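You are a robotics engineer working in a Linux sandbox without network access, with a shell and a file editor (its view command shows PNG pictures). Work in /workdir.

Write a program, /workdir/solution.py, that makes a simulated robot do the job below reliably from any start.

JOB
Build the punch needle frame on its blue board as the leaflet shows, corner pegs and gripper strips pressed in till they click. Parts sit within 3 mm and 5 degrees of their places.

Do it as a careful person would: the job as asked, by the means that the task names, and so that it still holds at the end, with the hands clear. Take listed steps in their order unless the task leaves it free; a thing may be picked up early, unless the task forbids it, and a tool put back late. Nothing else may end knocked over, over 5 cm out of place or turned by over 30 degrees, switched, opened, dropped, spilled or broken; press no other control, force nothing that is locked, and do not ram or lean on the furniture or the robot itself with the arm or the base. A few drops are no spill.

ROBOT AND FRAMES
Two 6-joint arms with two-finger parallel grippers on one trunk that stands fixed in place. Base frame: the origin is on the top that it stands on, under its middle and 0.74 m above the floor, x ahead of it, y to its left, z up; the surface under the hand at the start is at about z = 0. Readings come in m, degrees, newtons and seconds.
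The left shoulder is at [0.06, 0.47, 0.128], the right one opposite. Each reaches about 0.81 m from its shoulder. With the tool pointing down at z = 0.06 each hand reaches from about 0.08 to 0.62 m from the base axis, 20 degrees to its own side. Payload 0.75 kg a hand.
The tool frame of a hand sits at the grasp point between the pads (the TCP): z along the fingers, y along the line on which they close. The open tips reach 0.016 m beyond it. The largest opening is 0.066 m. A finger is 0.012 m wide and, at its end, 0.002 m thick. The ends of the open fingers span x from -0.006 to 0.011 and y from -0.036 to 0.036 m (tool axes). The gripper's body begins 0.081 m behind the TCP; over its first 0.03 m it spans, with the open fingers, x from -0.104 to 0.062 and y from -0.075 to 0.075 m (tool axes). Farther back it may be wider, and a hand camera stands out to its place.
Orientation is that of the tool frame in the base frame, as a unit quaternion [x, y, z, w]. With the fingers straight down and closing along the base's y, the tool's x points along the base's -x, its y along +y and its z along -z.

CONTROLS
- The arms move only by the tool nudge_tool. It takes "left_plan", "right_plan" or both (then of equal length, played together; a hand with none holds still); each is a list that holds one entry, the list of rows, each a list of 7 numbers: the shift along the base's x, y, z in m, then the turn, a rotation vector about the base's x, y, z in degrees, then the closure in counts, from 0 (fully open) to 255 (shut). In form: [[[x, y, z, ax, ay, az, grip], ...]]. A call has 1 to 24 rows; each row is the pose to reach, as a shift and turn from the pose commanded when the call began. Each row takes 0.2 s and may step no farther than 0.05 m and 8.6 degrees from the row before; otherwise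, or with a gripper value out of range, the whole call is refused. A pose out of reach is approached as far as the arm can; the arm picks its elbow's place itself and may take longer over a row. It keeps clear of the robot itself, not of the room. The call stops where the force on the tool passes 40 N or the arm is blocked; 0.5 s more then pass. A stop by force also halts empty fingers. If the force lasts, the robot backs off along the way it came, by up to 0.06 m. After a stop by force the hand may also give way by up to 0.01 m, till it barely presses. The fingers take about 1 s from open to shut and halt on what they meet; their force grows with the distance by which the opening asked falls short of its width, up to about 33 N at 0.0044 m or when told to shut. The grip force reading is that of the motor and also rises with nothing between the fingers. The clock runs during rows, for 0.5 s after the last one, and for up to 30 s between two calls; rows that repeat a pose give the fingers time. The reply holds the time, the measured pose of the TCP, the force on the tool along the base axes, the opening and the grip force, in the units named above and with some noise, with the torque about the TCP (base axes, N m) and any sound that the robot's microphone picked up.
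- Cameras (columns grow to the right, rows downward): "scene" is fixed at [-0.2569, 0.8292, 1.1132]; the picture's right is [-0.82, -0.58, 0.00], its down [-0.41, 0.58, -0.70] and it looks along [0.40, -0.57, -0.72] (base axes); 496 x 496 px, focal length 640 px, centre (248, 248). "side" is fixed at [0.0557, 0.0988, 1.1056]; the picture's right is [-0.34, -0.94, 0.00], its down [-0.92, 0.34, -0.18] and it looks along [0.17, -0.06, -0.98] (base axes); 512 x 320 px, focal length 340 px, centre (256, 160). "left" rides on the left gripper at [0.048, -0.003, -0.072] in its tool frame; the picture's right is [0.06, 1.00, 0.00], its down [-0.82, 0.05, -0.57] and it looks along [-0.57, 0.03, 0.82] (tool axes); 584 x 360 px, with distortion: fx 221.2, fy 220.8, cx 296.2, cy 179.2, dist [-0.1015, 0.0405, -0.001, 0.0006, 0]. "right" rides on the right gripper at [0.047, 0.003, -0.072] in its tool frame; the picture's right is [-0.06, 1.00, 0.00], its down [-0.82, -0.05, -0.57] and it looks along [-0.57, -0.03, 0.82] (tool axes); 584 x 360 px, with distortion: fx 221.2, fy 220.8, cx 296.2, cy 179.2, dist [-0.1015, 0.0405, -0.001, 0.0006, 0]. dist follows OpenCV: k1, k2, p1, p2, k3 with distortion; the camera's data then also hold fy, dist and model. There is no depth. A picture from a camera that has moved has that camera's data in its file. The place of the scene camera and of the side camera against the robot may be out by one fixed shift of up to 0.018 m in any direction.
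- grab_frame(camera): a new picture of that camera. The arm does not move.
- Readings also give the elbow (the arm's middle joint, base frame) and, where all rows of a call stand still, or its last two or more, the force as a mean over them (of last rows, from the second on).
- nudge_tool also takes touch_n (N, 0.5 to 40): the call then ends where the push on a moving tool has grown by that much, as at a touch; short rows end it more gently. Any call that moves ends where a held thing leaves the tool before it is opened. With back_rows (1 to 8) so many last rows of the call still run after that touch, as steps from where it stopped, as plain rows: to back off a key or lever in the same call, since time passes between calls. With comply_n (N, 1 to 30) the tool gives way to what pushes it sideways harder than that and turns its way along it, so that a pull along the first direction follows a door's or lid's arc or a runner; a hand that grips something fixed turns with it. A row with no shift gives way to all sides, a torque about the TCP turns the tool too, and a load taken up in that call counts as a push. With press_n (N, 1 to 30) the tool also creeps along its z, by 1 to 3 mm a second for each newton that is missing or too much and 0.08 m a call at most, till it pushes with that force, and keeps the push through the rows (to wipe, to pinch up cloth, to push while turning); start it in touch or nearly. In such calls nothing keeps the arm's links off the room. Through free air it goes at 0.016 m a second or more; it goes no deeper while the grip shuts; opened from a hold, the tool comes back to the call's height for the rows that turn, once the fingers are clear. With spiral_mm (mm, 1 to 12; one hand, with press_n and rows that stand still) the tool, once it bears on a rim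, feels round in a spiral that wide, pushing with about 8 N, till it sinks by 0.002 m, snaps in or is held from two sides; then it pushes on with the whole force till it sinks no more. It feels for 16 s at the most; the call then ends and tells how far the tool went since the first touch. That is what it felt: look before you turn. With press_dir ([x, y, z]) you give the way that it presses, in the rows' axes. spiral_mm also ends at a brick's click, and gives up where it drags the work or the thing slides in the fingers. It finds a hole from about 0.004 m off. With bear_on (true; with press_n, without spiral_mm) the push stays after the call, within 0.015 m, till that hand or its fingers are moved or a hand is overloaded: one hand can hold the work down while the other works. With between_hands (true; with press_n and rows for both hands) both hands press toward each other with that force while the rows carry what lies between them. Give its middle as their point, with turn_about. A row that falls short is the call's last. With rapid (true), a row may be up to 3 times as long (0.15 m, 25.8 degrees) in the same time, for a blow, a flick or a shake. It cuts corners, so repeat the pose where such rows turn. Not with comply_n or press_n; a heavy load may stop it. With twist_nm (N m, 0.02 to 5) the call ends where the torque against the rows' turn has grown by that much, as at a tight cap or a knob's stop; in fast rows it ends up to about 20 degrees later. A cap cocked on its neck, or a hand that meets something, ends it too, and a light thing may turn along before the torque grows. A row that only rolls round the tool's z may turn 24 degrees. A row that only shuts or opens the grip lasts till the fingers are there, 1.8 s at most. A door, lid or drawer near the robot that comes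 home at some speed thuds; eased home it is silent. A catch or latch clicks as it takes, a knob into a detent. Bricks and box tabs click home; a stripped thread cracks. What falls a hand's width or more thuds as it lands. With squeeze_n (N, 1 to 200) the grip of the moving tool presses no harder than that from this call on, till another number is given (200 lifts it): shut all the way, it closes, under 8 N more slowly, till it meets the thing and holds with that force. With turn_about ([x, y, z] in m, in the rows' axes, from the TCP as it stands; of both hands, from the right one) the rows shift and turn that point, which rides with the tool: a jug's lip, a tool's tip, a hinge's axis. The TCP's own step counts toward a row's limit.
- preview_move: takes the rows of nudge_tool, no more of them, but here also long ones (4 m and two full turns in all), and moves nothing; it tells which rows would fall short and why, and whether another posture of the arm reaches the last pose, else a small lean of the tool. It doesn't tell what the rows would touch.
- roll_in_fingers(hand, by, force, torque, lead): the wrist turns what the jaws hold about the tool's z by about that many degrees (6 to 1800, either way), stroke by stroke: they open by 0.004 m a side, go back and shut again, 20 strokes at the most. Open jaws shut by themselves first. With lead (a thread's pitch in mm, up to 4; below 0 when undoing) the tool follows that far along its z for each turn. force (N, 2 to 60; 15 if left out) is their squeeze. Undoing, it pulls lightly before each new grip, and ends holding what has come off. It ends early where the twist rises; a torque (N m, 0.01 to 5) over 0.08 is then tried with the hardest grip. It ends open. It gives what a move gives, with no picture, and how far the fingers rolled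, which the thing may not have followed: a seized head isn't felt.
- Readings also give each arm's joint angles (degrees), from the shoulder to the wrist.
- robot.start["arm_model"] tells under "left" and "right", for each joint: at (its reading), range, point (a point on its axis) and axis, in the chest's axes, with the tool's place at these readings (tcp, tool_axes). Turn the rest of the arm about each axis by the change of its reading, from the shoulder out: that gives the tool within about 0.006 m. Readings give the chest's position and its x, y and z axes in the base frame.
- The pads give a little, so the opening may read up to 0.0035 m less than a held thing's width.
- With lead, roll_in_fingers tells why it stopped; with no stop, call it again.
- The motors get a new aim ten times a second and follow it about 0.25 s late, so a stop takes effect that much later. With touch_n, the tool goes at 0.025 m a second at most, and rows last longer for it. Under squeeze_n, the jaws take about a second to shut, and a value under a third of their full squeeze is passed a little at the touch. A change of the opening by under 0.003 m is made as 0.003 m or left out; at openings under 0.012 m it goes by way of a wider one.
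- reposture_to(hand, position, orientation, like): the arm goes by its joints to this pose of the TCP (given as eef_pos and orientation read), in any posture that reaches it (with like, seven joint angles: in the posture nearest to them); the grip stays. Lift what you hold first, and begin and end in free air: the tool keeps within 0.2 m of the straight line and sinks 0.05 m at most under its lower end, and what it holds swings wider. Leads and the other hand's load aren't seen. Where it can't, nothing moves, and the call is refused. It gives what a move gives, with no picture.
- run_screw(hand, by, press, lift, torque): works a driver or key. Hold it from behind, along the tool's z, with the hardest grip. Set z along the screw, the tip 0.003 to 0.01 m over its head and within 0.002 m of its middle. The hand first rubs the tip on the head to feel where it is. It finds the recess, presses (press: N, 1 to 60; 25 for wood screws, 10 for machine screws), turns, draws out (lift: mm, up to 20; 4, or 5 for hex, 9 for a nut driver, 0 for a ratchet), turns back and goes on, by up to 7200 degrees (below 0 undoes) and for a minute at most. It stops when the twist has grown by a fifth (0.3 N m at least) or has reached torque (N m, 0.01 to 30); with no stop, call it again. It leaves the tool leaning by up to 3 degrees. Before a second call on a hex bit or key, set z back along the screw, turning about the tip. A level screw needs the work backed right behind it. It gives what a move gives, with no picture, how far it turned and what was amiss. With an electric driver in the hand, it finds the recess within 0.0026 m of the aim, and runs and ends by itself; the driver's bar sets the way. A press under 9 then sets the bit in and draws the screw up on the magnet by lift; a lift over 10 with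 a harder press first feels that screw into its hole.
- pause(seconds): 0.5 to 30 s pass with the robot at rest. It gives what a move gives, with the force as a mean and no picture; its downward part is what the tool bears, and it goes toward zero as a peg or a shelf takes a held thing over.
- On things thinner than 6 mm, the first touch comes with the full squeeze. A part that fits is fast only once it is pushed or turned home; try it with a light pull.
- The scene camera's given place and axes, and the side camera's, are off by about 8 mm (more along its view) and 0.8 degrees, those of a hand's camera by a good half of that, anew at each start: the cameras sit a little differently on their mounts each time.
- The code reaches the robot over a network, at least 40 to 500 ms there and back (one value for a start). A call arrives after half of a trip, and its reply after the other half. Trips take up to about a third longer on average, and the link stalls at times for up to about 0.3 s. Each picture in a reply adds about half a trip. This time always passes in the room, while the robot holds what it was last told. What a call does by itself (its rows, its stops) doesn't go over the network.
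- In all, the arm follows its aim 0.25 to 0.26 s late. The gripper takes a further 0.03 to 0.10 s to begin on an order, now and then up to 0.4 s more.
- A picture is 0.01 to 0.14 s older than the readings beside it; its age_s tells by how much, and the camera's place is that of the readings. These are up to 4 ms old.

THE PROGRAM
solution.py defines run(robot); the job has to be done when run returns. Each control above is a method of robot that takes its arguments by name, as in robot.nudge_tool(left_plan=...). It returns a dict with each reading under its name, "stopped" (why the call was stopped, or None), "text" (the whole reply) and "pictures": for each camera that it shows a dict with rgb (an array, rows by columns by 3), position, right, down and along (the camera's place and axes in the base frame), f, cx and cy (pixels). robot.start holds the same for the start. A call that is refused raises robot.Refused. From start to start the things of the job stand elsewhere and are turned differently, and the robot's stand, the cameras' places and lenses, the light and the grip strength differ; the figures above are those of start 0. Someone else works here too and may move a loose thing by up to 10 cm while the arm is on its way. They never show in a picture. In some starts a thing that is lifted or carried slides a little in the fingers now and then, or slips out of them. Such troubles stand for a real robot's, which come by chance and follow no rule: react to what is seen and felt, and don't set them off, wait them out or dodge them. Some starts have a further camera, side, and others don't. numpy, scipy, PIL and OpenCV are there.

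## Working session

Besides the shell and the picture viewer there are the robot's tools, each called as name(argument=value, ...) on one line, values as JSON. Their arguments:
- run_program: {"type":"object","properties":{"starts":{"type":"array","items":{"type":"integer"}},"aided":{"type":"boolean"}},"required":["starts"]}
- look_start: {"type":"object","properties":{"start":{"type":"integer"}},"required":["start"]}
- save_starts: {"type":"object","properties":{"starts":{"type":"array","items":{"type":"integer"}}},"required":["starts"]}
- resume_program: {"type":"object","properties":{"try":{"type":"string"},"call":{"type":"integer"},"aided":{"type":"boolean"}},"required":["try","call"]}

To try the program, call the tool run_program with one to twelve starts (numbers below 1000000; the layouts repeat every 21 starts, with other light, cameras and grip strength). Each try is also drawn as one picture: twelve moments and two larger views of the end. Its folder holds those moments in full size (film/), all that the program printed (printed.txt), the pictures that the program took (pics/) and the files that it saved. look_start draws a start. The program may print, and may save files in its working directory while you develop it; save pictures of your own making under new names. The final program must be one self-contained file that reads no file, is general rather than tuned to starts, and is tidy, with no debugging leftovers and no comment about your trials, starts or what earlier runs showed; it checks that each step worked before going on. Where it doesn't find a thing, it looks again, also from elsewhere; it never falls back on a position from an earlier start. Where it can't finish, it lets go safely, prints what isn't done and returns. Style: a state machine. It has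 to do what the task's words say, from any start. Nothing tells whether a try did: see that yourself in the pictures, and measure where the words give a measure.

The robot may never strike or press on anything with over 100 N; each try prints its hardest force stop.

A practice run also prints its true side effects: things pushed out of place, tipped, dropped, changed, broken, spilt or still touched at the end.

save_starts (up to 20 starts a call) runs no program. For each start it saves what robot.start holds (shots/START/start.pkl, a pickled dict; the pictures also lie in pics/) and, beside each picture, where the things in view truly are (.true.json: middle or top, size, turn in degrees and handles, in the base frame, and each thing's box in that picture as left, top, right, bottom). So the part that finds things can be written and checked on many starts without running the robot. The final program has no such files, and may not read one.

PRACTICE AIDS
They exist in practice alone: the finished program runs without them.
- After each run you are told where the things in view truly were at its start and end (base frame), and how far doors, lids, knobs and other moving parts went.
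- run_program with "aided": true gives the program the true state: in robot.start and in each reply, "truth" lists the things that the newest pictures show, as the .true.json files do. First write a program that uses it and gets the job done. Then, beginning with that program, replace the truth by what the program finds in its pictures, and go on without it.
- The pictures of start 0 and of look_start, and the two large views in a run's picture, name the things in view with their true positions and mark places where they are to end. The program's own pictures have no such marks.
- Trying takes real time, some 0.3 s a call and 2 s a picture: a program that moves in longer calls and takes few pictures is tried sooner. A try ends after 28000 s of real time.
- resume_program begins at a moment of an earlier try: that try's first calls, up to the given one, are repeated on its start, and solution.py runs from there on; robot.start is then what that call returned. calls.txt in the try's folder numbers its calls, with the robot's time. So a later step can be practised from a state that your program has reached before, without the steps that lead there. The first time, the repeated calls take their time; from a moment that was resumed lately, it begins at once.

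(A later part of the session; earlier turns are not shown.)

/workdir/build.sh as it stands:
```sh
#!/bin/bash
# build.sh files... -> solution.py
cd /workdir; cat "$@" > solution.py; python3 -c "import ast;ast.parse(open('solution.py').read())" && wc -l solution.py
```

```bash
cd /workdir; cat dev/sv.py dev/util.py dev/ed.py dev/s.py dev/n.sh dev/lk.py dev/log.py dev/main.py; ls runs/040_start148
```

```text
"""sv.py RUN..: replays the survey's pictures through the present code and compares with the truth"""
from util import *
import time
KI={'long frame bar':'long bar','short frame bar':'short bar','long gripper strip':'long strip','short gripper strip':'short strip','corner peg':'peg'}
S=lib()
for d in sorted(x for p in sys.argv[1:] for x in glob.glob(f'/workdir/runs/{p}*')):
    L=readlog(d);F=frames(d);start=dict(L[0][3]);start['pictures']={h:p for n,h,p,_ in F if n==0}
    class R: pass
    R.start=start;job=S.Job(R);it=iter([f for f in F if f[0]]);t0=time.process_time()
    def snap(s):
        n,h,p,last=next(it);assert h==s.name;s.arm.read(last);s.take_readings()
        pic=S.Picture(p,h,s.arm.q,s.arm.width);s.palette.classify(pic);return pic
    S.Hand.snap=snap;S.Hand.approach=lambda s,g:None
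    job.survey();o=[]
    tr=[t for t in L[0][3].get('truth',[]) if t['name'] in KI] or [t for t in truth(int(d.split('start')[1])%21) if t['name'] in KI]
    for t in tr:
        c=lambda b:b.T[:3,3]-(.0035*b.T[:3,2] if b.kind=='peg' else 0)
        C=[(np.linalg.norm(c(b)-t['centre']),i) for i,b in enumerate(job.world.bodies) if b.kind==KI[t['name']] and b.T is not None]
        o.append('%d:%.0f'%(min(C)[1],min(C)[0]*1e3) if C else 'none')
    print(d[-12:],' '.join(sorted(o)),'lost',[i for i,b in enumerate(job.world.bodies) if b.T is None],'missed',[i for i,b in enumerate(job.world.bodies) if b.missed],'%.0fs'%(time.process_time()-t0),flush=True)
import sys,pickle,cv2,numpy as np,glob,os
sys.path.insert(0,'/workdir')
from sheet import sheet
from tr import truth
np.set_printoptions(suppress=True,precision=3,linewidth=200)
def rundir(r): return r if os.path.isdir(r) else glob.glob('/workdir/runs/'+r+'*')[0]
def readlog(r,name='log.pkl'):
    L=[];f=open(rundir(r)+'/'+name,'rb')
    while True:
        try:L.append(pickle.load(f))
        except (EOFError,pickle.UnpicklingError): return L
def frames(r):
    """(n, hand, picture dict, last reading)"""
    d=rundir(r);last=None;out=[];F=iter(sorted((f for f in glob.glob(d+'/pics/*.png') if not os.path.basename(f).startswith('000_')),key=lambda f:int(os.path.basename(f).split('_')[0])))
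    for n,name,kw,rep in readlog(r):
        if 'left_eef_pos' in rep:last=rep
        if name in('grab_frame','start'):
            for h,p in rep['pictures'].items():
                f=next(F) if n else f'{d}/pics/000_{h}.png'
                if h in('left','right'): out.append((n,h,dict(p,n=n,rgb=cv2.imread(f)[:,:,::-1].copy()),last))
    return out
def lib(*mods):
    import types
    m=types.ModuleType('sol');sys.modules['sol']=m
    for f in sorted(glob.glob('/workdir/src/*.py')):
        if not mods or os.path.basename(f)[0] in mods: exec(compile(open(f).read(),f,'exec'),m.__dict__)
    return m
def snap(path):
    """library + dev log helpers, and the job of a snapshot (no robot)"""
    S=lib();exec(compile(open('/workdir/dev/log.py').read(),'log.py','exec'),S.__dict__)
    r,n=path.split(':');return S,S.load_snapshot(f'{rundir(r)}/snap/{n}.pkl')
def plot(panels,path='/workdir/v/a.png',w=1400,h=190):
    """panels: list of (title,[series])"""
    col=[(200,80,0),(0,110,255),(0,160,0),(0,0,200),(160,0,160),(90,90,90)];ims=[]
    for t,ss in panels:
        im=np.full((h,w,3),255,np.uint8);lo=min(np.min(s) for s in ss);hi=max(np.max(s) for s in ss)+1e-9;n=max(len(s) for s in ss)
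        Y=lambda v:int(h-8-(v-lo)/(hi-lo)*(h-16));X=lambda i:int(45+i*(w-55)/max(n-1,1))
        st=10**np.floor(np.log10((hi-lo)/2));st*=2 if (hi-lo)/st>10 else 1
        for v in np.arange(np.ceil(lo/st)*st,hi,st): cv2.line(im,(45,Y(v)),(w,Y(v)),(225,)*3);cv2.putText(im,'%g'%round(v,4),(0,Y(v)+4),0,.4,(0,0,0))
        for i in range(0,n,10 if n<300 else 50): cv2.line(im,(X(i),0),(X(i),h),(235,)*3);cv2.putText(im,str(i),(X(i),h-1),0,.3,(0,0,0))
        for s,c in zip(ss,col):
            P=np.array([(X(i),Y(v)) for i,v in enumerate(s)],np.int32);cv2.polylines(im,[P],False,c,1,cv2.LINE_AA)
            for p in P: cv2.circle(im,tuple(p),1,c,-1)
        cv2.putText(im,t,(50,14),0,.5,(0,0,0));ims.append(im)
    cv2.imwrite(path,np.vstack(ims))
def sub(f,a,b):
    f='/workdir/src/'+[x for x in __import__('os').listdir('/workdir/src') if x[0]==f][0]
    s=open(f).read();assert s.count(a)==1,(f,s.count(a),a);open(f,'w').write(s.replace(a,b))
def span(f,a,b,new):
    f='/workdir/src/'+[x for x in __import__('os').listdir('/workdir/src') if x[0]==f][0]
    s=open(f).read();assert s.count(a)==1,(f,s.count(a),a);i=s.index(a);j=s.index(b,i+1) if b else len(s);open(f,'w').write(s[:i]+new+s[j:])
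"""s.py RUNPREFIX: one-line story of each try"""
import sys,glob,re
for d in sorted(x for p in sys.argv[1:] for x in glob.glob(f'/workdir/runs/{p}*')):
    o=[];st=int(d.split('start')[1])
    for l in open(d+'/notes.txt'):
        w=l.split()
        if len(w)<2: continue
        n,k=w[0],w[1]
        if k in('PICK','SET_DOWN','HAND_OVER'): o.append({'PICK':f'|{n}:','SET_DOWN':'S','HAND_OVER':'H'}[k]+(w[2][1:]+w[3][1].upper() if k=='PICK' else ''))
        elif k=='FIT': o.append('F')
        elif k in('ADJUST','NUDGE','PRESS','CHECK','SEARCH','SHOVE'): o.append(k.lower()+w[2])
        elif k=='lower': o.append('v')
        elif k=='insert' and w[2]=='False': o.append('X')
        elif k=='INSPECT': o.append('I')
        elif k=='push': o.append('+' if w[2]=='True' else '-')
        elif k=='SETBACK': o.append(f'\n     <{n} '+' '.join(w[2:])[:70]+'>')
        elif k=='!' and 'passed its limit' in l: o.append('!'+re.search(r'at (\d+) N',l+' at 0 N').group(1))
        elif k=='!' and ('thud' in l or 'crack' in l): o.append('THUD')
        elif k=='END': o.append(f'END {n} cpu{w[3]}')
        elif k=='Traceback': o.append('CRASH')
        elif k=='find_parts' and '[]' not in l: o.append('lost'+l[l.index('['):l.index(']')+1].replace(' ',''))
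    print(d.split('/')[-1],f'L{st%21}',' '.join(o).replace('v v','vv').replace('v v','vv'))
#!/bin/bash
# n.sh RUN [FROM TO [all]] : notes
d=$(ls -d /workdir/runs/$1* | head -1)
awk -v a=${2:-0} -v e=${3:-99999} '$1+0>=a && $1+0<=e' $d/notes.txt | if [ "$4" = all ]; then cat; else grep -vE "  look|settle|frame $|frame 1:[^:]*$"; fi | sed 's/ t=[0-9]*//; s/  */ /g' | cut -c1-170
"""lk.py run n n n [-s scale] [-c x0,y0,x1,y1] [-r raw] : overlays"""
from util import *
A=sys.argv[2:];sc=1.5;crop=None;raw='-r' in A;A=[a for a in A if a!='-r']
if '-s' in A: i=A.index('-s');sc=float(A[i+1]);A=A[:i]+A[i+2:]
if '-c' in A: i=A.index('-c');crop=list(map(int,A[i+1].split(',')));A=A[:i]+A[i+2:]
d=rundir(sys.argv[1]);K={l[0]:l for l in readlog(d,'looks.pkl')}
F=sorted((f for f in glob.glob(d+'/pics/*.png') if not os.path.basename(f).startswith('000_')),key=lambda f:int(os.path.basename(f).split('_')[0]))
G=[n for n,name,kw,r in readlog(d) if name=='grab_frame'];F=dict(zip(G,F[len(F)-len(G):]));ims=[]
for n in map(int,A):
    n=min(F,key=lambda k:abs(k-n));im=cv2.resize(cv2.imread(F[n]),None,fx=sc,fy=sc,interpolation=cv2.INTER_CUBIC)
    for b,px,ag,q in (K[n][2] if n in K and not raw else []):
        for u,a in zip(px,ag): cv2.circle(im,tuple(((u+.5)*sc).astype(int)),1,(0,255,0) if a else (0,0,255),-1)
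        cv2.putText(im,f'{b}:{q:.2f}',tuple((px.mean(0)*sc).astype(int)),0,.45,(255,255,0),1)
    if crop: im=im[int(crop[1]*sc):int(crop[3]*sc),int(crop[0]*sc):int(crop[2]*sc)].copy()
    cv2.putText(im,str(n),(5,20),0,.7,(0,255,255),2);ims.append(im)
sheet(ims,'/workdir/v/a.png',max(1,min(len(ims),1800//ims[0].shape[1])))

# ---- dev only
import pickle, time, os, sys, io
np.set_printoptions(suppress=True,precision=2,linewidth=200)
class LogRobot:
    def __init__(s, robot):
        s.r=robot; s.start=robot.start; s.Refused=robot.Refused; s.n=0; s.f=open('log.pkl','wb'); s.put('start',{},robot.start)
    def put(s,name,kw,r):
        r=dict(r)
        if r.get('pictures'): r['pictures']={k:{a:b for a,b in p.items() if a!='rgb'} for k,p in r['pictures'].items()}
        pickle.dump((s.n,name,kw,r),s.f); s.f.flush()
    def __getattr__(s,name):
        def f(**kw):
            s.n+=1
            try: r=getattr(s.r,name)(**kw)
            except s.Refused as e:
                s.n-=1;note('  ! refused',e,str(kw)[:600]);raise
            s.put(name,kw,r)
            for p in (r.get('pictures') or {}).values(): p['n']=s.n
            if 'out of reach' in r.get('text',''): note('  !',r['text'][r['text'].find('out of reach')+44:][:90].split('\n')[0])
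            if r.get('stopped') or r.get('heard'): note('  !',name,r.get('heard',''),(r.get('stopped') or '')[:90])
            return r
        return f
ROBOT_LOG=[None]
def note(*a):
    with open('notes.txt','a') as f: print(ROBOT_LOG[0].n if ROBOT_LOG[0] else '',*a,file=f)
def _by_name(n): return globals()[n]
class Dumper(pickle.Pickler):
    def persistent_id(s,o):
        if isinstance(o,type) and globals().get(o.__name__) is o and o.__module__==Dumper.__module__: return o.__name__
        if isinstance(o,LogRobot): return 'ROBOT'
        if isinstance(o,Palette): return 'PALETTE'
        if isinstance(o,Picture): return 'NONE'
class Loader(pickle.Unpickler):
    def persistent_load(s,n): return ROBOT_LOG[0] if n=='ROBOT' else s.palette if n=='PALETTE' else None if n=='NONE' else globals()[n]
def snapshot(job,tag=''):
    os.makedirs('snap',exist_ok=True)
    with open(f'snap/{ROBOT_LOG[0].n}.pkl','wb') as f: Dumper(f).dump((job,job.palette.felts))
def load_snapshot(path):
    L=Loader(open(path,'rb'));L.palette=Palette();job,L.palette.felts=L.load();job.world.__dict__.setdefault("losses",[]);return job
_observe=World.observe
def _logged(s,pic):
    _observe(s,pic)
    if ROBOT_LOG[0] and not hasattr(pic,'logged'):
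        pic.logged=1
        note('  look',pic.hand[0],' '.join(f"{s.bodies.index(b)}{'h' if b.holder else ''}:{m.quality:.2f}" for b,m in pic.matches.items()))
        with open('looks.pkl','ab') as f: pickle.dump((ROBOT_LOG[0].n,pic.hand,[(s.bodies.index(b),m.pixels.astype('f4'),m.agrees,m.quality) for b,m in pic.matches.items()],[None if b.T is None else s.locate(b)[0] for b in s.bodies],pic.camera),f)
World.observe=_logged
def begin(robot):
    robot=ROBOT_LOG[0]=LogRobot(robot)
    if robot.start['t']>0:
        path=open('/workdir/resume.txt').read().strip();job=load_snapshot(path);robot.n=int(os.path.basename(path)[:-4])
        note('resumed',path,[norm(h.arm.T[:3,3]-robot.start[h.name+'_eef_pos']).round(4) for h in job.hands.values()] if 'left_eef_pos' in robot.start else '')
        return job
    return Job(robot)
def rel(T): return np.r_[T[:3,3]*1e3,turn_of(T[:3,:3])/DEG].round(1)
JOB=[None]
def _d(a):
    j=JOB[0]
    if isinstance(a,Body): return f'p{j.world.bodies.index(a)}'
    if isinstance(a,Slot): return f's{j.frame.slots.index(a)}'
    if isinstance(a,Move): return f'[{a.hand} c{a.cost:.1f} o{(a.opening or 0)*1e3:.0f} g{rel(a.grasp.tool@pose(FINGER_TIP))[:3] if a.grasp else ""} at{a.goal[:3,3].round(3) if a.goal is not None else ""}]'
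    return str(a)
def _state(name):
    f=getattr(Job,name)
    def g(s,*a):
        if name=='choose':
            snapshot(s)
            if s.frame.site is not None:
                s.frame.review();note('  frame',' '.join(f'{i}:{(s.frame.misfit(x,x.part)*1e3).round(1)}{"C"*x.clicked}' for i,x in enumerate(s.frame.slots) if x.part and (x is s.__dict__.get('_last') or i==1)),*[f'gaps {(s.frame.notch_gaps(x,s.frame.bar_pose(x))*1e3).round(1).tolist()} skew {s.frame.skew(x)/DEG:.1f}' for x in s.frame.shorts if x.part and x is s.__dict__.get('_last')])
        else:
            note(name.upper(),*map(_d,a),f't={s.hands["left"].arm.reply["t"]:.0f}');s._last=next((x for x in a if isinstance(x,Slot)),None)
        try: return f(s,*a)
        except Setback as e: note('SETBACK',e);raise
    g.__name__=name;setattr(Job,name,g)
for _n in 'survey choose check search examine shove pick hand_over set_down fit gauge adjust nudge press recover inspect finish'.split(): _state(_n)
def _wrap(cls,name,after):
    f=getattr(cls,name)
    def g(s,*a,**k):
        n=ROBOT_LOG[0].n;r=f(s,*a,**k);note('   ',name,after(s,r,*a),f'({ROBOT_LOG[0].n-n})');return r
    setattr(cls,name,g)
_wrap(Hand,'settle',lambda s,r,*a:f'{r*1e3:.2f}')
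_wrap(Hand,'take',lambda s,r,p,m:f'w{s.arm.width*1e3:.1f} {rel(p.T@m.grasp.tool)}')
def _sunk(s,r,aim,marks,*a): return f'{((carry(s.T,marks)-carry(aim,marks))*1e3).round(1).tolist()} F{s.arm.force.round(0)}'
_wrap(Hand,'lower',_sunk)
_wrap(Job,'insert',lambda s,r,*a:f'{r}')
_lead=Arm.lead_to;LEADS=[]
def _l(s,c,w):
    T=s.T;r=_lead(s,c,w);LEADS.append(f"{(s.T[2,3]-T[2,3])*1e3:.1f}/{s.force[2]:.0f}/{norm(s.force[:2]):.0f}");return r
Arm.lead_to=_l
_pt=Hand.push_till_click
def _p(s,a,b):
    LEADS.clear();T=s.T;r=_pt(s,a,b);note('    push',s.arm.clicked,' '.join(LEADS),'drift',((s.T-T)[:2,3]*1e3).round(1));return r
Hand.push_till_click=_p
_wrap(Picture,'ribbing',lambda s,r,*a:f'{r*1e3:.1f}')
_ff=find_parts
def find_parts(world,pictures):
    t=time.process_time();_ff(world,pictures);note('   find_parts lost',[i for i,b in enumerate(world.bodies) if b.T is None],f'{time.process_time()-t:.0f}s')
_rv=Job.finish
def _fin(s):
    note('  final',' '.join(f'{i}:{(s.frame.misfit(x,x.part)*1e3).round(1)}' for i,x in enumerate(s.frame.slots) if x.part and x.part.T is not None and not x.part.holder and all(h.part for h in x.hosts)));_rv(s)
Job.finish=_fin
def print(*a,_p=print,**k):
    if not str(a[0]).startswith('Setback'): _p(*a,**k)
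def run(robot):
    global MOST_SETBACKS;MOST_SETBACKS=12
    job=JOB[0]=begin(robot)
    try: job.run(job.choose)
    except Exception:
        import traceback;note(traceback.format_exc());raise
    note('END cpu',round(time.process_time()),'setbacks',job.setbacks)
calls.txt
film
film.png
log.pkl
looks.pkl
notes.txt
pics
printed.txt
snap
solution.py
```

```bash
cd /workdir; ./build.sh src/*.py; cp -r src /tmp/src_bak9; cd dev; export OMP_NUM_THREADS=1; python3 s.py 040 042
```

```text
2585 solution.py
040_start142 L16 |49:1L F |99:3L S |124:2L F |177:4L F vv nudges2 checkp3 |252:3L F vv nudges3 |315:9R H F v + |383:12R H F v + |452:10R H F v + |523:11R 
     <536 the fingers missed the peg> checkp7 |548:11R 
     <552 the fingers have no room round the peg> 
     <556 no way to bring a peg to its place was found> checkp11 
     <565 no way to bring a peg to its place was found> checkp11 
     <575 no way to bring a peg to its place was found> checkp11 
     <585 no way to bring a peg to its place was found> checkp11 
     <595 no way to bring a peg to its place was found> checkp11 
     <605 no way to bring a peg to its place was found> checkp11 lost[11] searchp11 
     <618 no way to bring a peg to its place was found> checkp11 
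     <627 no way to bring a peg to its place was found> checkp11 
     <637 no way to bring a peg to its place was found> checkp11 
     <647 no way to bring a peg to its place was found> checkp11 
     <657 no way to bring a peg to its place was found> END 660 cpu79
040_start146 L20 lost[1] |50:2L F searchp1 lost[1] searchp1 lost[1] searchp1 lost[1] searchp1 lost[1] searchp1 checkp2 |158:3L S |184:1L F checkp2 |248:2L H S |310:2L F |368:3L F vv nudges3 |436:4L F vv nudges2 
     <494 the short bar is not where it was> checkp4 nudges2 |524:9R H F v + |590:12R H F vv + |673:11R H F v + |752:10R H F v + |837:6R F v - presss8 + |909:5R S |935:5L F v - presss9 + |1022:8L F v - presss10 + |1087:7R F v - presss11 + I presss7 
     <1182 the peg is not where it was> checkp12 I END 1212 cpu88
040_start147 L0 |50:2L F |105:1L F |156:3L F vv nudges3 |223:4L F vv nudges2 |295:10R 
     <300 the peg is not where it was> checkp10 |309:10R H F vv + |390:11R H F v + |467:12R H F v + |536:9R S |565:9R H F vv + |658:5R F v - presss8 + |728:6L S |759:6L F v - presss9 + |846:8R F vvv - |933:8L F v - presss10 + |999:7R F v - presss11 + I END 1094 cpu46
040_start148 L1 lost[1,7] |50:2L 
     <55 the long bar is not where it was> checkp2 lost[1,7] |66:2L F searchp1 lost[1,7] searchp1 lost[1,7] searchp1 lost[1,7] searchp1 lost[1,7] searchp1 lost[1,7] searchp1 lost[1,7] searchp1 lost[1] searchp1 lost[1] searchp1 lost[1] searchp1 lost[1] searchp1 lost[1] searchp1 lost[1] searchp1 lost[1] searchp1 lost[1] searchp1 lost[1] searchp1 lost[1] searchp1 lost[1] searchp1 lost[1] searchp1 lost[1] searchp1 lost[1] searchp1 lost[1] searchp1 |295:1L F |346:3L F vv nudges2 |417:4L F vv nudges3 |484:12R H F vv + |581:10R H F v + |654:9R H F vv + |735:11R 
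     <741 the peg is not where it was> checkp11 |752:11R S |779:11R H F v + |861:5L F v + |908:6L F v - presss9 + checkp7 lost[7] searchp7 lost[7] searchp7 lost[7] searchp7 checkp7 lost[7] searchp7 lost[7] searchp7 lost[7] searchp7 lost[7] searchp7 lost[7] searchp7 lost[7] searchp7 lost[7] searchp7 checkp7 lost[7] searchp7 |1141:7R H F v - presss10 + |1232:8R F v - presss11 + I END 1326 cpu148
040_start149 L2 |50:1L F |101:2L F |154:3L 
     <157 the short bar is not where it was> checkp3 |167:3L F vv nudges2 |234:4L F vv nudges3 |300:12R H F vv + |395:11R H F v + |473:10R H F v + |560:9R H F v + |650:5R F v - presss8 + |729:6R F vv - presss9 + |825:8R F vv - presss11 + |921:7R S |946:7L F vvv + I END 1032 cpu45
040_start150 L3 |50:1L F |98:3L S |126:2L F |177:3L F vv nudges3 |248:4L F vv nudges2 |317:9R H F v + |385:12R H F v + |459:10R 
     <466 the peg is not where it was> checkp10 |479:10R H F v + |551:11R H F v + |642:5R F v - presss8 + |718:6R S |746:6L F v - presss9 + |827:7R F vvv - presss11 + |927:8R S |954:8L F v - presss10 + I END 1029 cpu43
040_start151 L4 |50:2L F |104:8L S |130:1L F |183:3L F vv nudges2 |251:4L F vv nudges3 |317:9R H F vv + |402:11R H F vv + |489:10R H F vvvv + |611:12R H F v + |694:5L F v - presss9 + |770:6R F v - presss8 + |851:8L F v - presss11 + |916:7R S |944:7L F v - presss10 + I END 1026 cpu39
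040_start152 L5 |50:2L S |74:1L F |115:3L S |146:2L F |193:3L F vv nudges3 |255:4L F vv nudges2 |322:11R H F v + |399:12R H F vv + |493:10R H F v + |566:9R H F vv + |667:5R |678:5R F v - presss8 + |740:6L 
     <757 a move of the left arm was refused> 
     <760 a move of the left arm was refused> 
     <763 a move of the left arm was refused> 
     <766 a move of the left arm was refused> 
     <769 a move of the left arm was refused> 
     <772 a move of the left arm was refused> 
     <775 a move of the left arm was refused> 
     <778 a move of the left arm was refused> 
     <781 a move of the left arm was refused> 
     <784 a move of the left arm was refused> 
     <787 a move of the left arm was refused> 
     <790 a move of the left arm was refused> 
     <793 a move of the left arm was refused> 
     <796 a move of the left arm was refused> S 
     <797 a move of the left arm was refused> END 802 cpu34
040_start153 L6 |50:2L F |104:1L F |152:3L 
     <156 the short bar is not where it was> checkp3 |166:3L 
     <171 the short bar is not where it was> checkp3 |181:3L F vv nudges2 |247:4L F vv nudges3 |315:9R H F v + |395:10R H F v + |467:12R H F v + |536:11R H F vv + |633:5R F v - presss8 + |697:6L 
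     <714 the long strip slipped out of the left hand> searchp6 |729:6L F v - presss9 + checkp7 |830:8R F v - presss11 + |900:7R H F v - presss10 + I END 1020 cpu45
040_start154 L7 |50:2L F |101:1L F |156:3L F vv nudges3 |226:4L 
     <231 the short bar is not where it was> checkp4 |241:4L F vv nudges2 |308:12R H F v + |378:9R H F v + |444:11R H F v + |519:10R H F v + |603:6L F v - presss9 + |678:5R F v - |739:5L F v + |793:7R F v - presss11 + |871:8L S |897:8L F v - presss10 + I END 984 cpu40
040_start155 L8 |50:1L F |92:8L S |119:2L F |174:4L F vv nudges2 |240:3L F vv nudges3 |307:9R H F v + |384:12R H F v + |458:11R 
     <463 the peg is not where it was> checkp11 |474:10R S |500:10R H F v + 
     <572 no way to bring a peg to its place was found> checkp11 |583:11R S |609:11R H F v + |692:6R F v - presss8 + |768:5R F v - presss9 + |852:8L F v - presss10 + |931:7R F v - presss11 + I END 1025 cpu49
040_start156 L9 lost[1] |50:2L F searchp1 lost[1] searchp1 lost[1] searchp1 lost[1] searchp1 lost[1] searchp1 lost[1] searchp1 lost[1] searchp1 lost[1] searchp1 lost[1] searchp1 lost[1] searchp1 lost[1] searchp1 lost[1] searchp1 |201:1L 
     <211 the left arm didn't get there: out of reach> |215:1L F |264:3L F vv nudges3 |332:4L F vv nudges2 |398:9R H F v + |480:12R H F v + |556:10R H F vv + |641:11R H F v + |732:5R F v - presss8 + |798:6L F v - presss9 + |876:7R S |905:7L F v - presss10 + |979:8R F v - presss11 + I END 1078 cpu87
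042_start142 L16 shovep11 !41 
     <536 the right arm didn't get there: stopped in row 17 (right hand): the fo> shovep11 
     <545 the peg is not where it was> checkp11 |555:11R S |583:11R H F v + |662:5R F v - presss8 + |732:6R S |756:6L F vvv X presss9 + checkp7 checkp7 checkp7 lost[7] searchp7 checkp7 lost[7] searchp7 lost[7] searchp7 lost[7] searchp7 lost[7] searchp7 lost[7] searchp7 lost[7] searchp7 checkp7 lost[7] searchp7 checkp7 lost[7] searchp7 lost[7] searchp7 lost[7] searchp7 lost[7] searchp7 lost[7] searchp7 lost[7] searchp7 |1047:7R H F v - presss10 + |1142:8R F v - |1191:8L F v - presss11 + I END 1291 cpu68
```

run_program(starts=[157,158])

```text
start 157: the program ran to its end; ended at 1742 s after 982 calls; force stops 0; side effects: none; picture: runs/043_start157/film.png
truly, at the start (base frame, m): long frame bar middle [0.232, 0.295, 0.02], turned -90.0 degrees; short frame bar middle [0.307, 0.285, 0.02], turned -90.0 degrees; short frame bar middle [0.446, 0.308, 0.02], turned -177.0 degrees; long gripper strip middle [0.168, -0.217, 0.015], turned 1.0 degrees; long gripper strip middle [0.275, -0.24, 0.015], turned -90.0 degrees; short gripper strip middle [0.254, -0.077, 0.015], turned 7.0 degrees; short gripper strip middle [0.421, -0.279, 0.015], turned -173.0 degrees; corner peg middle [0.237, -0.252, 0.017], turned -97.0 degrees; corner peg middle [0.138, -0.266, 0.009], turned 28.0 degrees; corner peg middle [0.452, -0.331, 0.017], turned -172.0 degrees; corner peg middle [0.355, -0.338, 0.017], turned -161.0 degrees; long frame bar middle [0.433, 0.099, 0.02], turned 90.0 degrees; frame kit board middle [0.317, 0.005, 0.016], turned -90.0 degrees; frame leaflet middle [0.591, -0.024, 0.133], turned -92.0 degrees; cream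 napkin middle [0.327, -0.542, 0.022], its own corners [[0.408, -0.472, 0.001], [0.369, -0.593, 0.001], [0.342, -0.657, 0.001], [0.297, -0.487, 0.045]], 24% lying open
truly, at the end (base frame, m): long frame bar middle [0.216, 0.146, 0.02], turned -89.0 degrees; short frame bar middle [0.294, 0.247, 0.02], turned 1.0 degrees; short frame bar middle [0.297, 0.047, 0.02], turned 1.0 degrees; long gripper strip middle [0.216, 0.146, 0.035], turned 91.0 degrees; long gripper strip middle [0.376, 0.149, 0.035], turned 91.0 degrees; short gripper strip middle [0.294, 0.247, 0.035], turned 1.0 degrees; short gripper strip middle [0.297, 0.047, 0.035], turned -179.0 degrees; corner peg middle [0.374, 0.249, 0.029], turned 52.0 degrees; corner peg middle [0.217, 0.046, 0.029], turned -119.0 degrees; corner peg middle [0.214, 0.246, 0.029], turned 90.0 degrees; corner peg middle [0.377, 0.049, 0.029], turned -27.0 degrees; long frame bar middle [0.376, 0.149, 0.02], turned 91.0 degrees; cream napkin middle [0.327, -0.542, 0.022], its own corners [[0.408, -0.472, 0.001], [0.369, -0.593, 0.001], [0.342, -0.657, 0.001], [0.297, -0.487, 0.045]], 24% lying open; yellow t-shirt middle [0.286, 0.58, 0.032], its own corners (two of the hem, then the upper outer ends) [[0.29, 0.501, 0.001], [0.282, 0.573, 0.001], [0.384, 0.629, 0.001], [0.209, 0.525, 0.001]], the middle of its top edge [0.308, 0.664, 0.005], 20% lying open; frame kit board middle [0.317, 0.005, 0.016], turned -90.0 degrees
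The frame is built.

start 158: the program ran to its end; ended at 1852 s after 1101 calls; force stops 0; side effects: none; picture: runs/043_start158/film.png
truly, at the start (base frame, m): long frame bar middle [0.232, 0.395, 0.02], turned -90.0 degrees; short frame bar middle [0.307, 0.385, 0.02], turned -90.0 degrees; short frame bar middle [0.411, 0.418, 0.02], turned -77.0 degrees; long gripper strip middle [0.091, -0.276, 0.007], turned -88.0 degrees; long gripper strip middle [0.254, -0.145, 0.015], turned -91.0 degrees; short gripper strip middle [0.142, -0.094, 0.011], turned 57.0 degrees; short gripper strip middle [0.455, -0.204, 0.015], turned -160.0 degrees; corner peg middle [0.194, -0.347, 0.009], turned -14.0 degrees; corner peg middle [0.281, -0.325, 0.017], turned 52.0 degrees; corner peg middle [0.476, -0.172, 0.009], turned -17.0 degrees; corner peg middle [0.301, -0.242, 0.017], turned 13.0 degrees; long frame bar middle [0.376, 0.044, 0.02], turned -84.0 degrees; frame kit board middle [0.317, 0.105, 0.016], turned -90.0 degrees; frame leaflet middle [0.605, 0.113, 0.133], turned -89.0 degrees; cream napkin middle [0.327, -0.442, 0.022], its own corners [[0.408, -0.372, 0.001], [0.369, -0.493, 0.001], [0.342, -0.557, 0.001], [0.297, -0.387, 0.045]], 24% lying open
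truly, at the end (base frame, m): long frame bar middle [0.216, 0.139, 0.02], turned -90.0 degrees; short frame bar middle [0.296, 0.24, 0.02], turned 1.0 degrees; short frame bar middle [0.297, 0.04, 0.02], turned 0.0 degrees; long gripper strip middle [0.376, 0.141, 0.035], turned -90.0 degrees; long gripper strip middle [0.216, 0.139, 0.035], turned -90.0 degrees; short gripper strip middle [0.296, 0.24, 0.035], turned -179.0 degrees; short gripper strip middle [0.297, 0.04, 0.035], turned -180.0 degrees; corner peg middle [0.215, 0.239, 0.029], turned 122.0 degrees; corner peg middle [0.217, 0.039, 0.029], turned -122.0 degrees; corner peg middle [0.377, 0.041, 0.029], turned 121.0 degrees; corner peg middle [0.375, 0.241, 0.029], turned 56.0 degrees; long frame bar middle [0.376, 0.141, 0.02], turned -90.0 degrees; cream napkin middle [0.327, -0.442, 0.022], its own corners [[0.408, -0.372, 0.001], [0.369, -0.493, 0.001], [0.342, -0.557, 0.001], [0.297, -0.387, 0.045]], 24% lying open; yellow t-shirt middle [0.286, 0.68, 0.032], its own corners (two of the hem, then the upper outer ends) [[0.29, 0.601, 0.001], [0.282, 0.673, 0.001], [0.384, 0.729, 0.001], [0.209, 0.625, 0.001]], the middle of its top edge [0.308, 0.764, 0.005], 20% lying open; frame kit board middle [0.317, 0.105, 0.016], turned -90.0 degrees; frame leaflet middle [0.605, 0.113, 0.133], turned -89.0 degrees
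Setback: the long bar is not where it was.
The frame is built.
```

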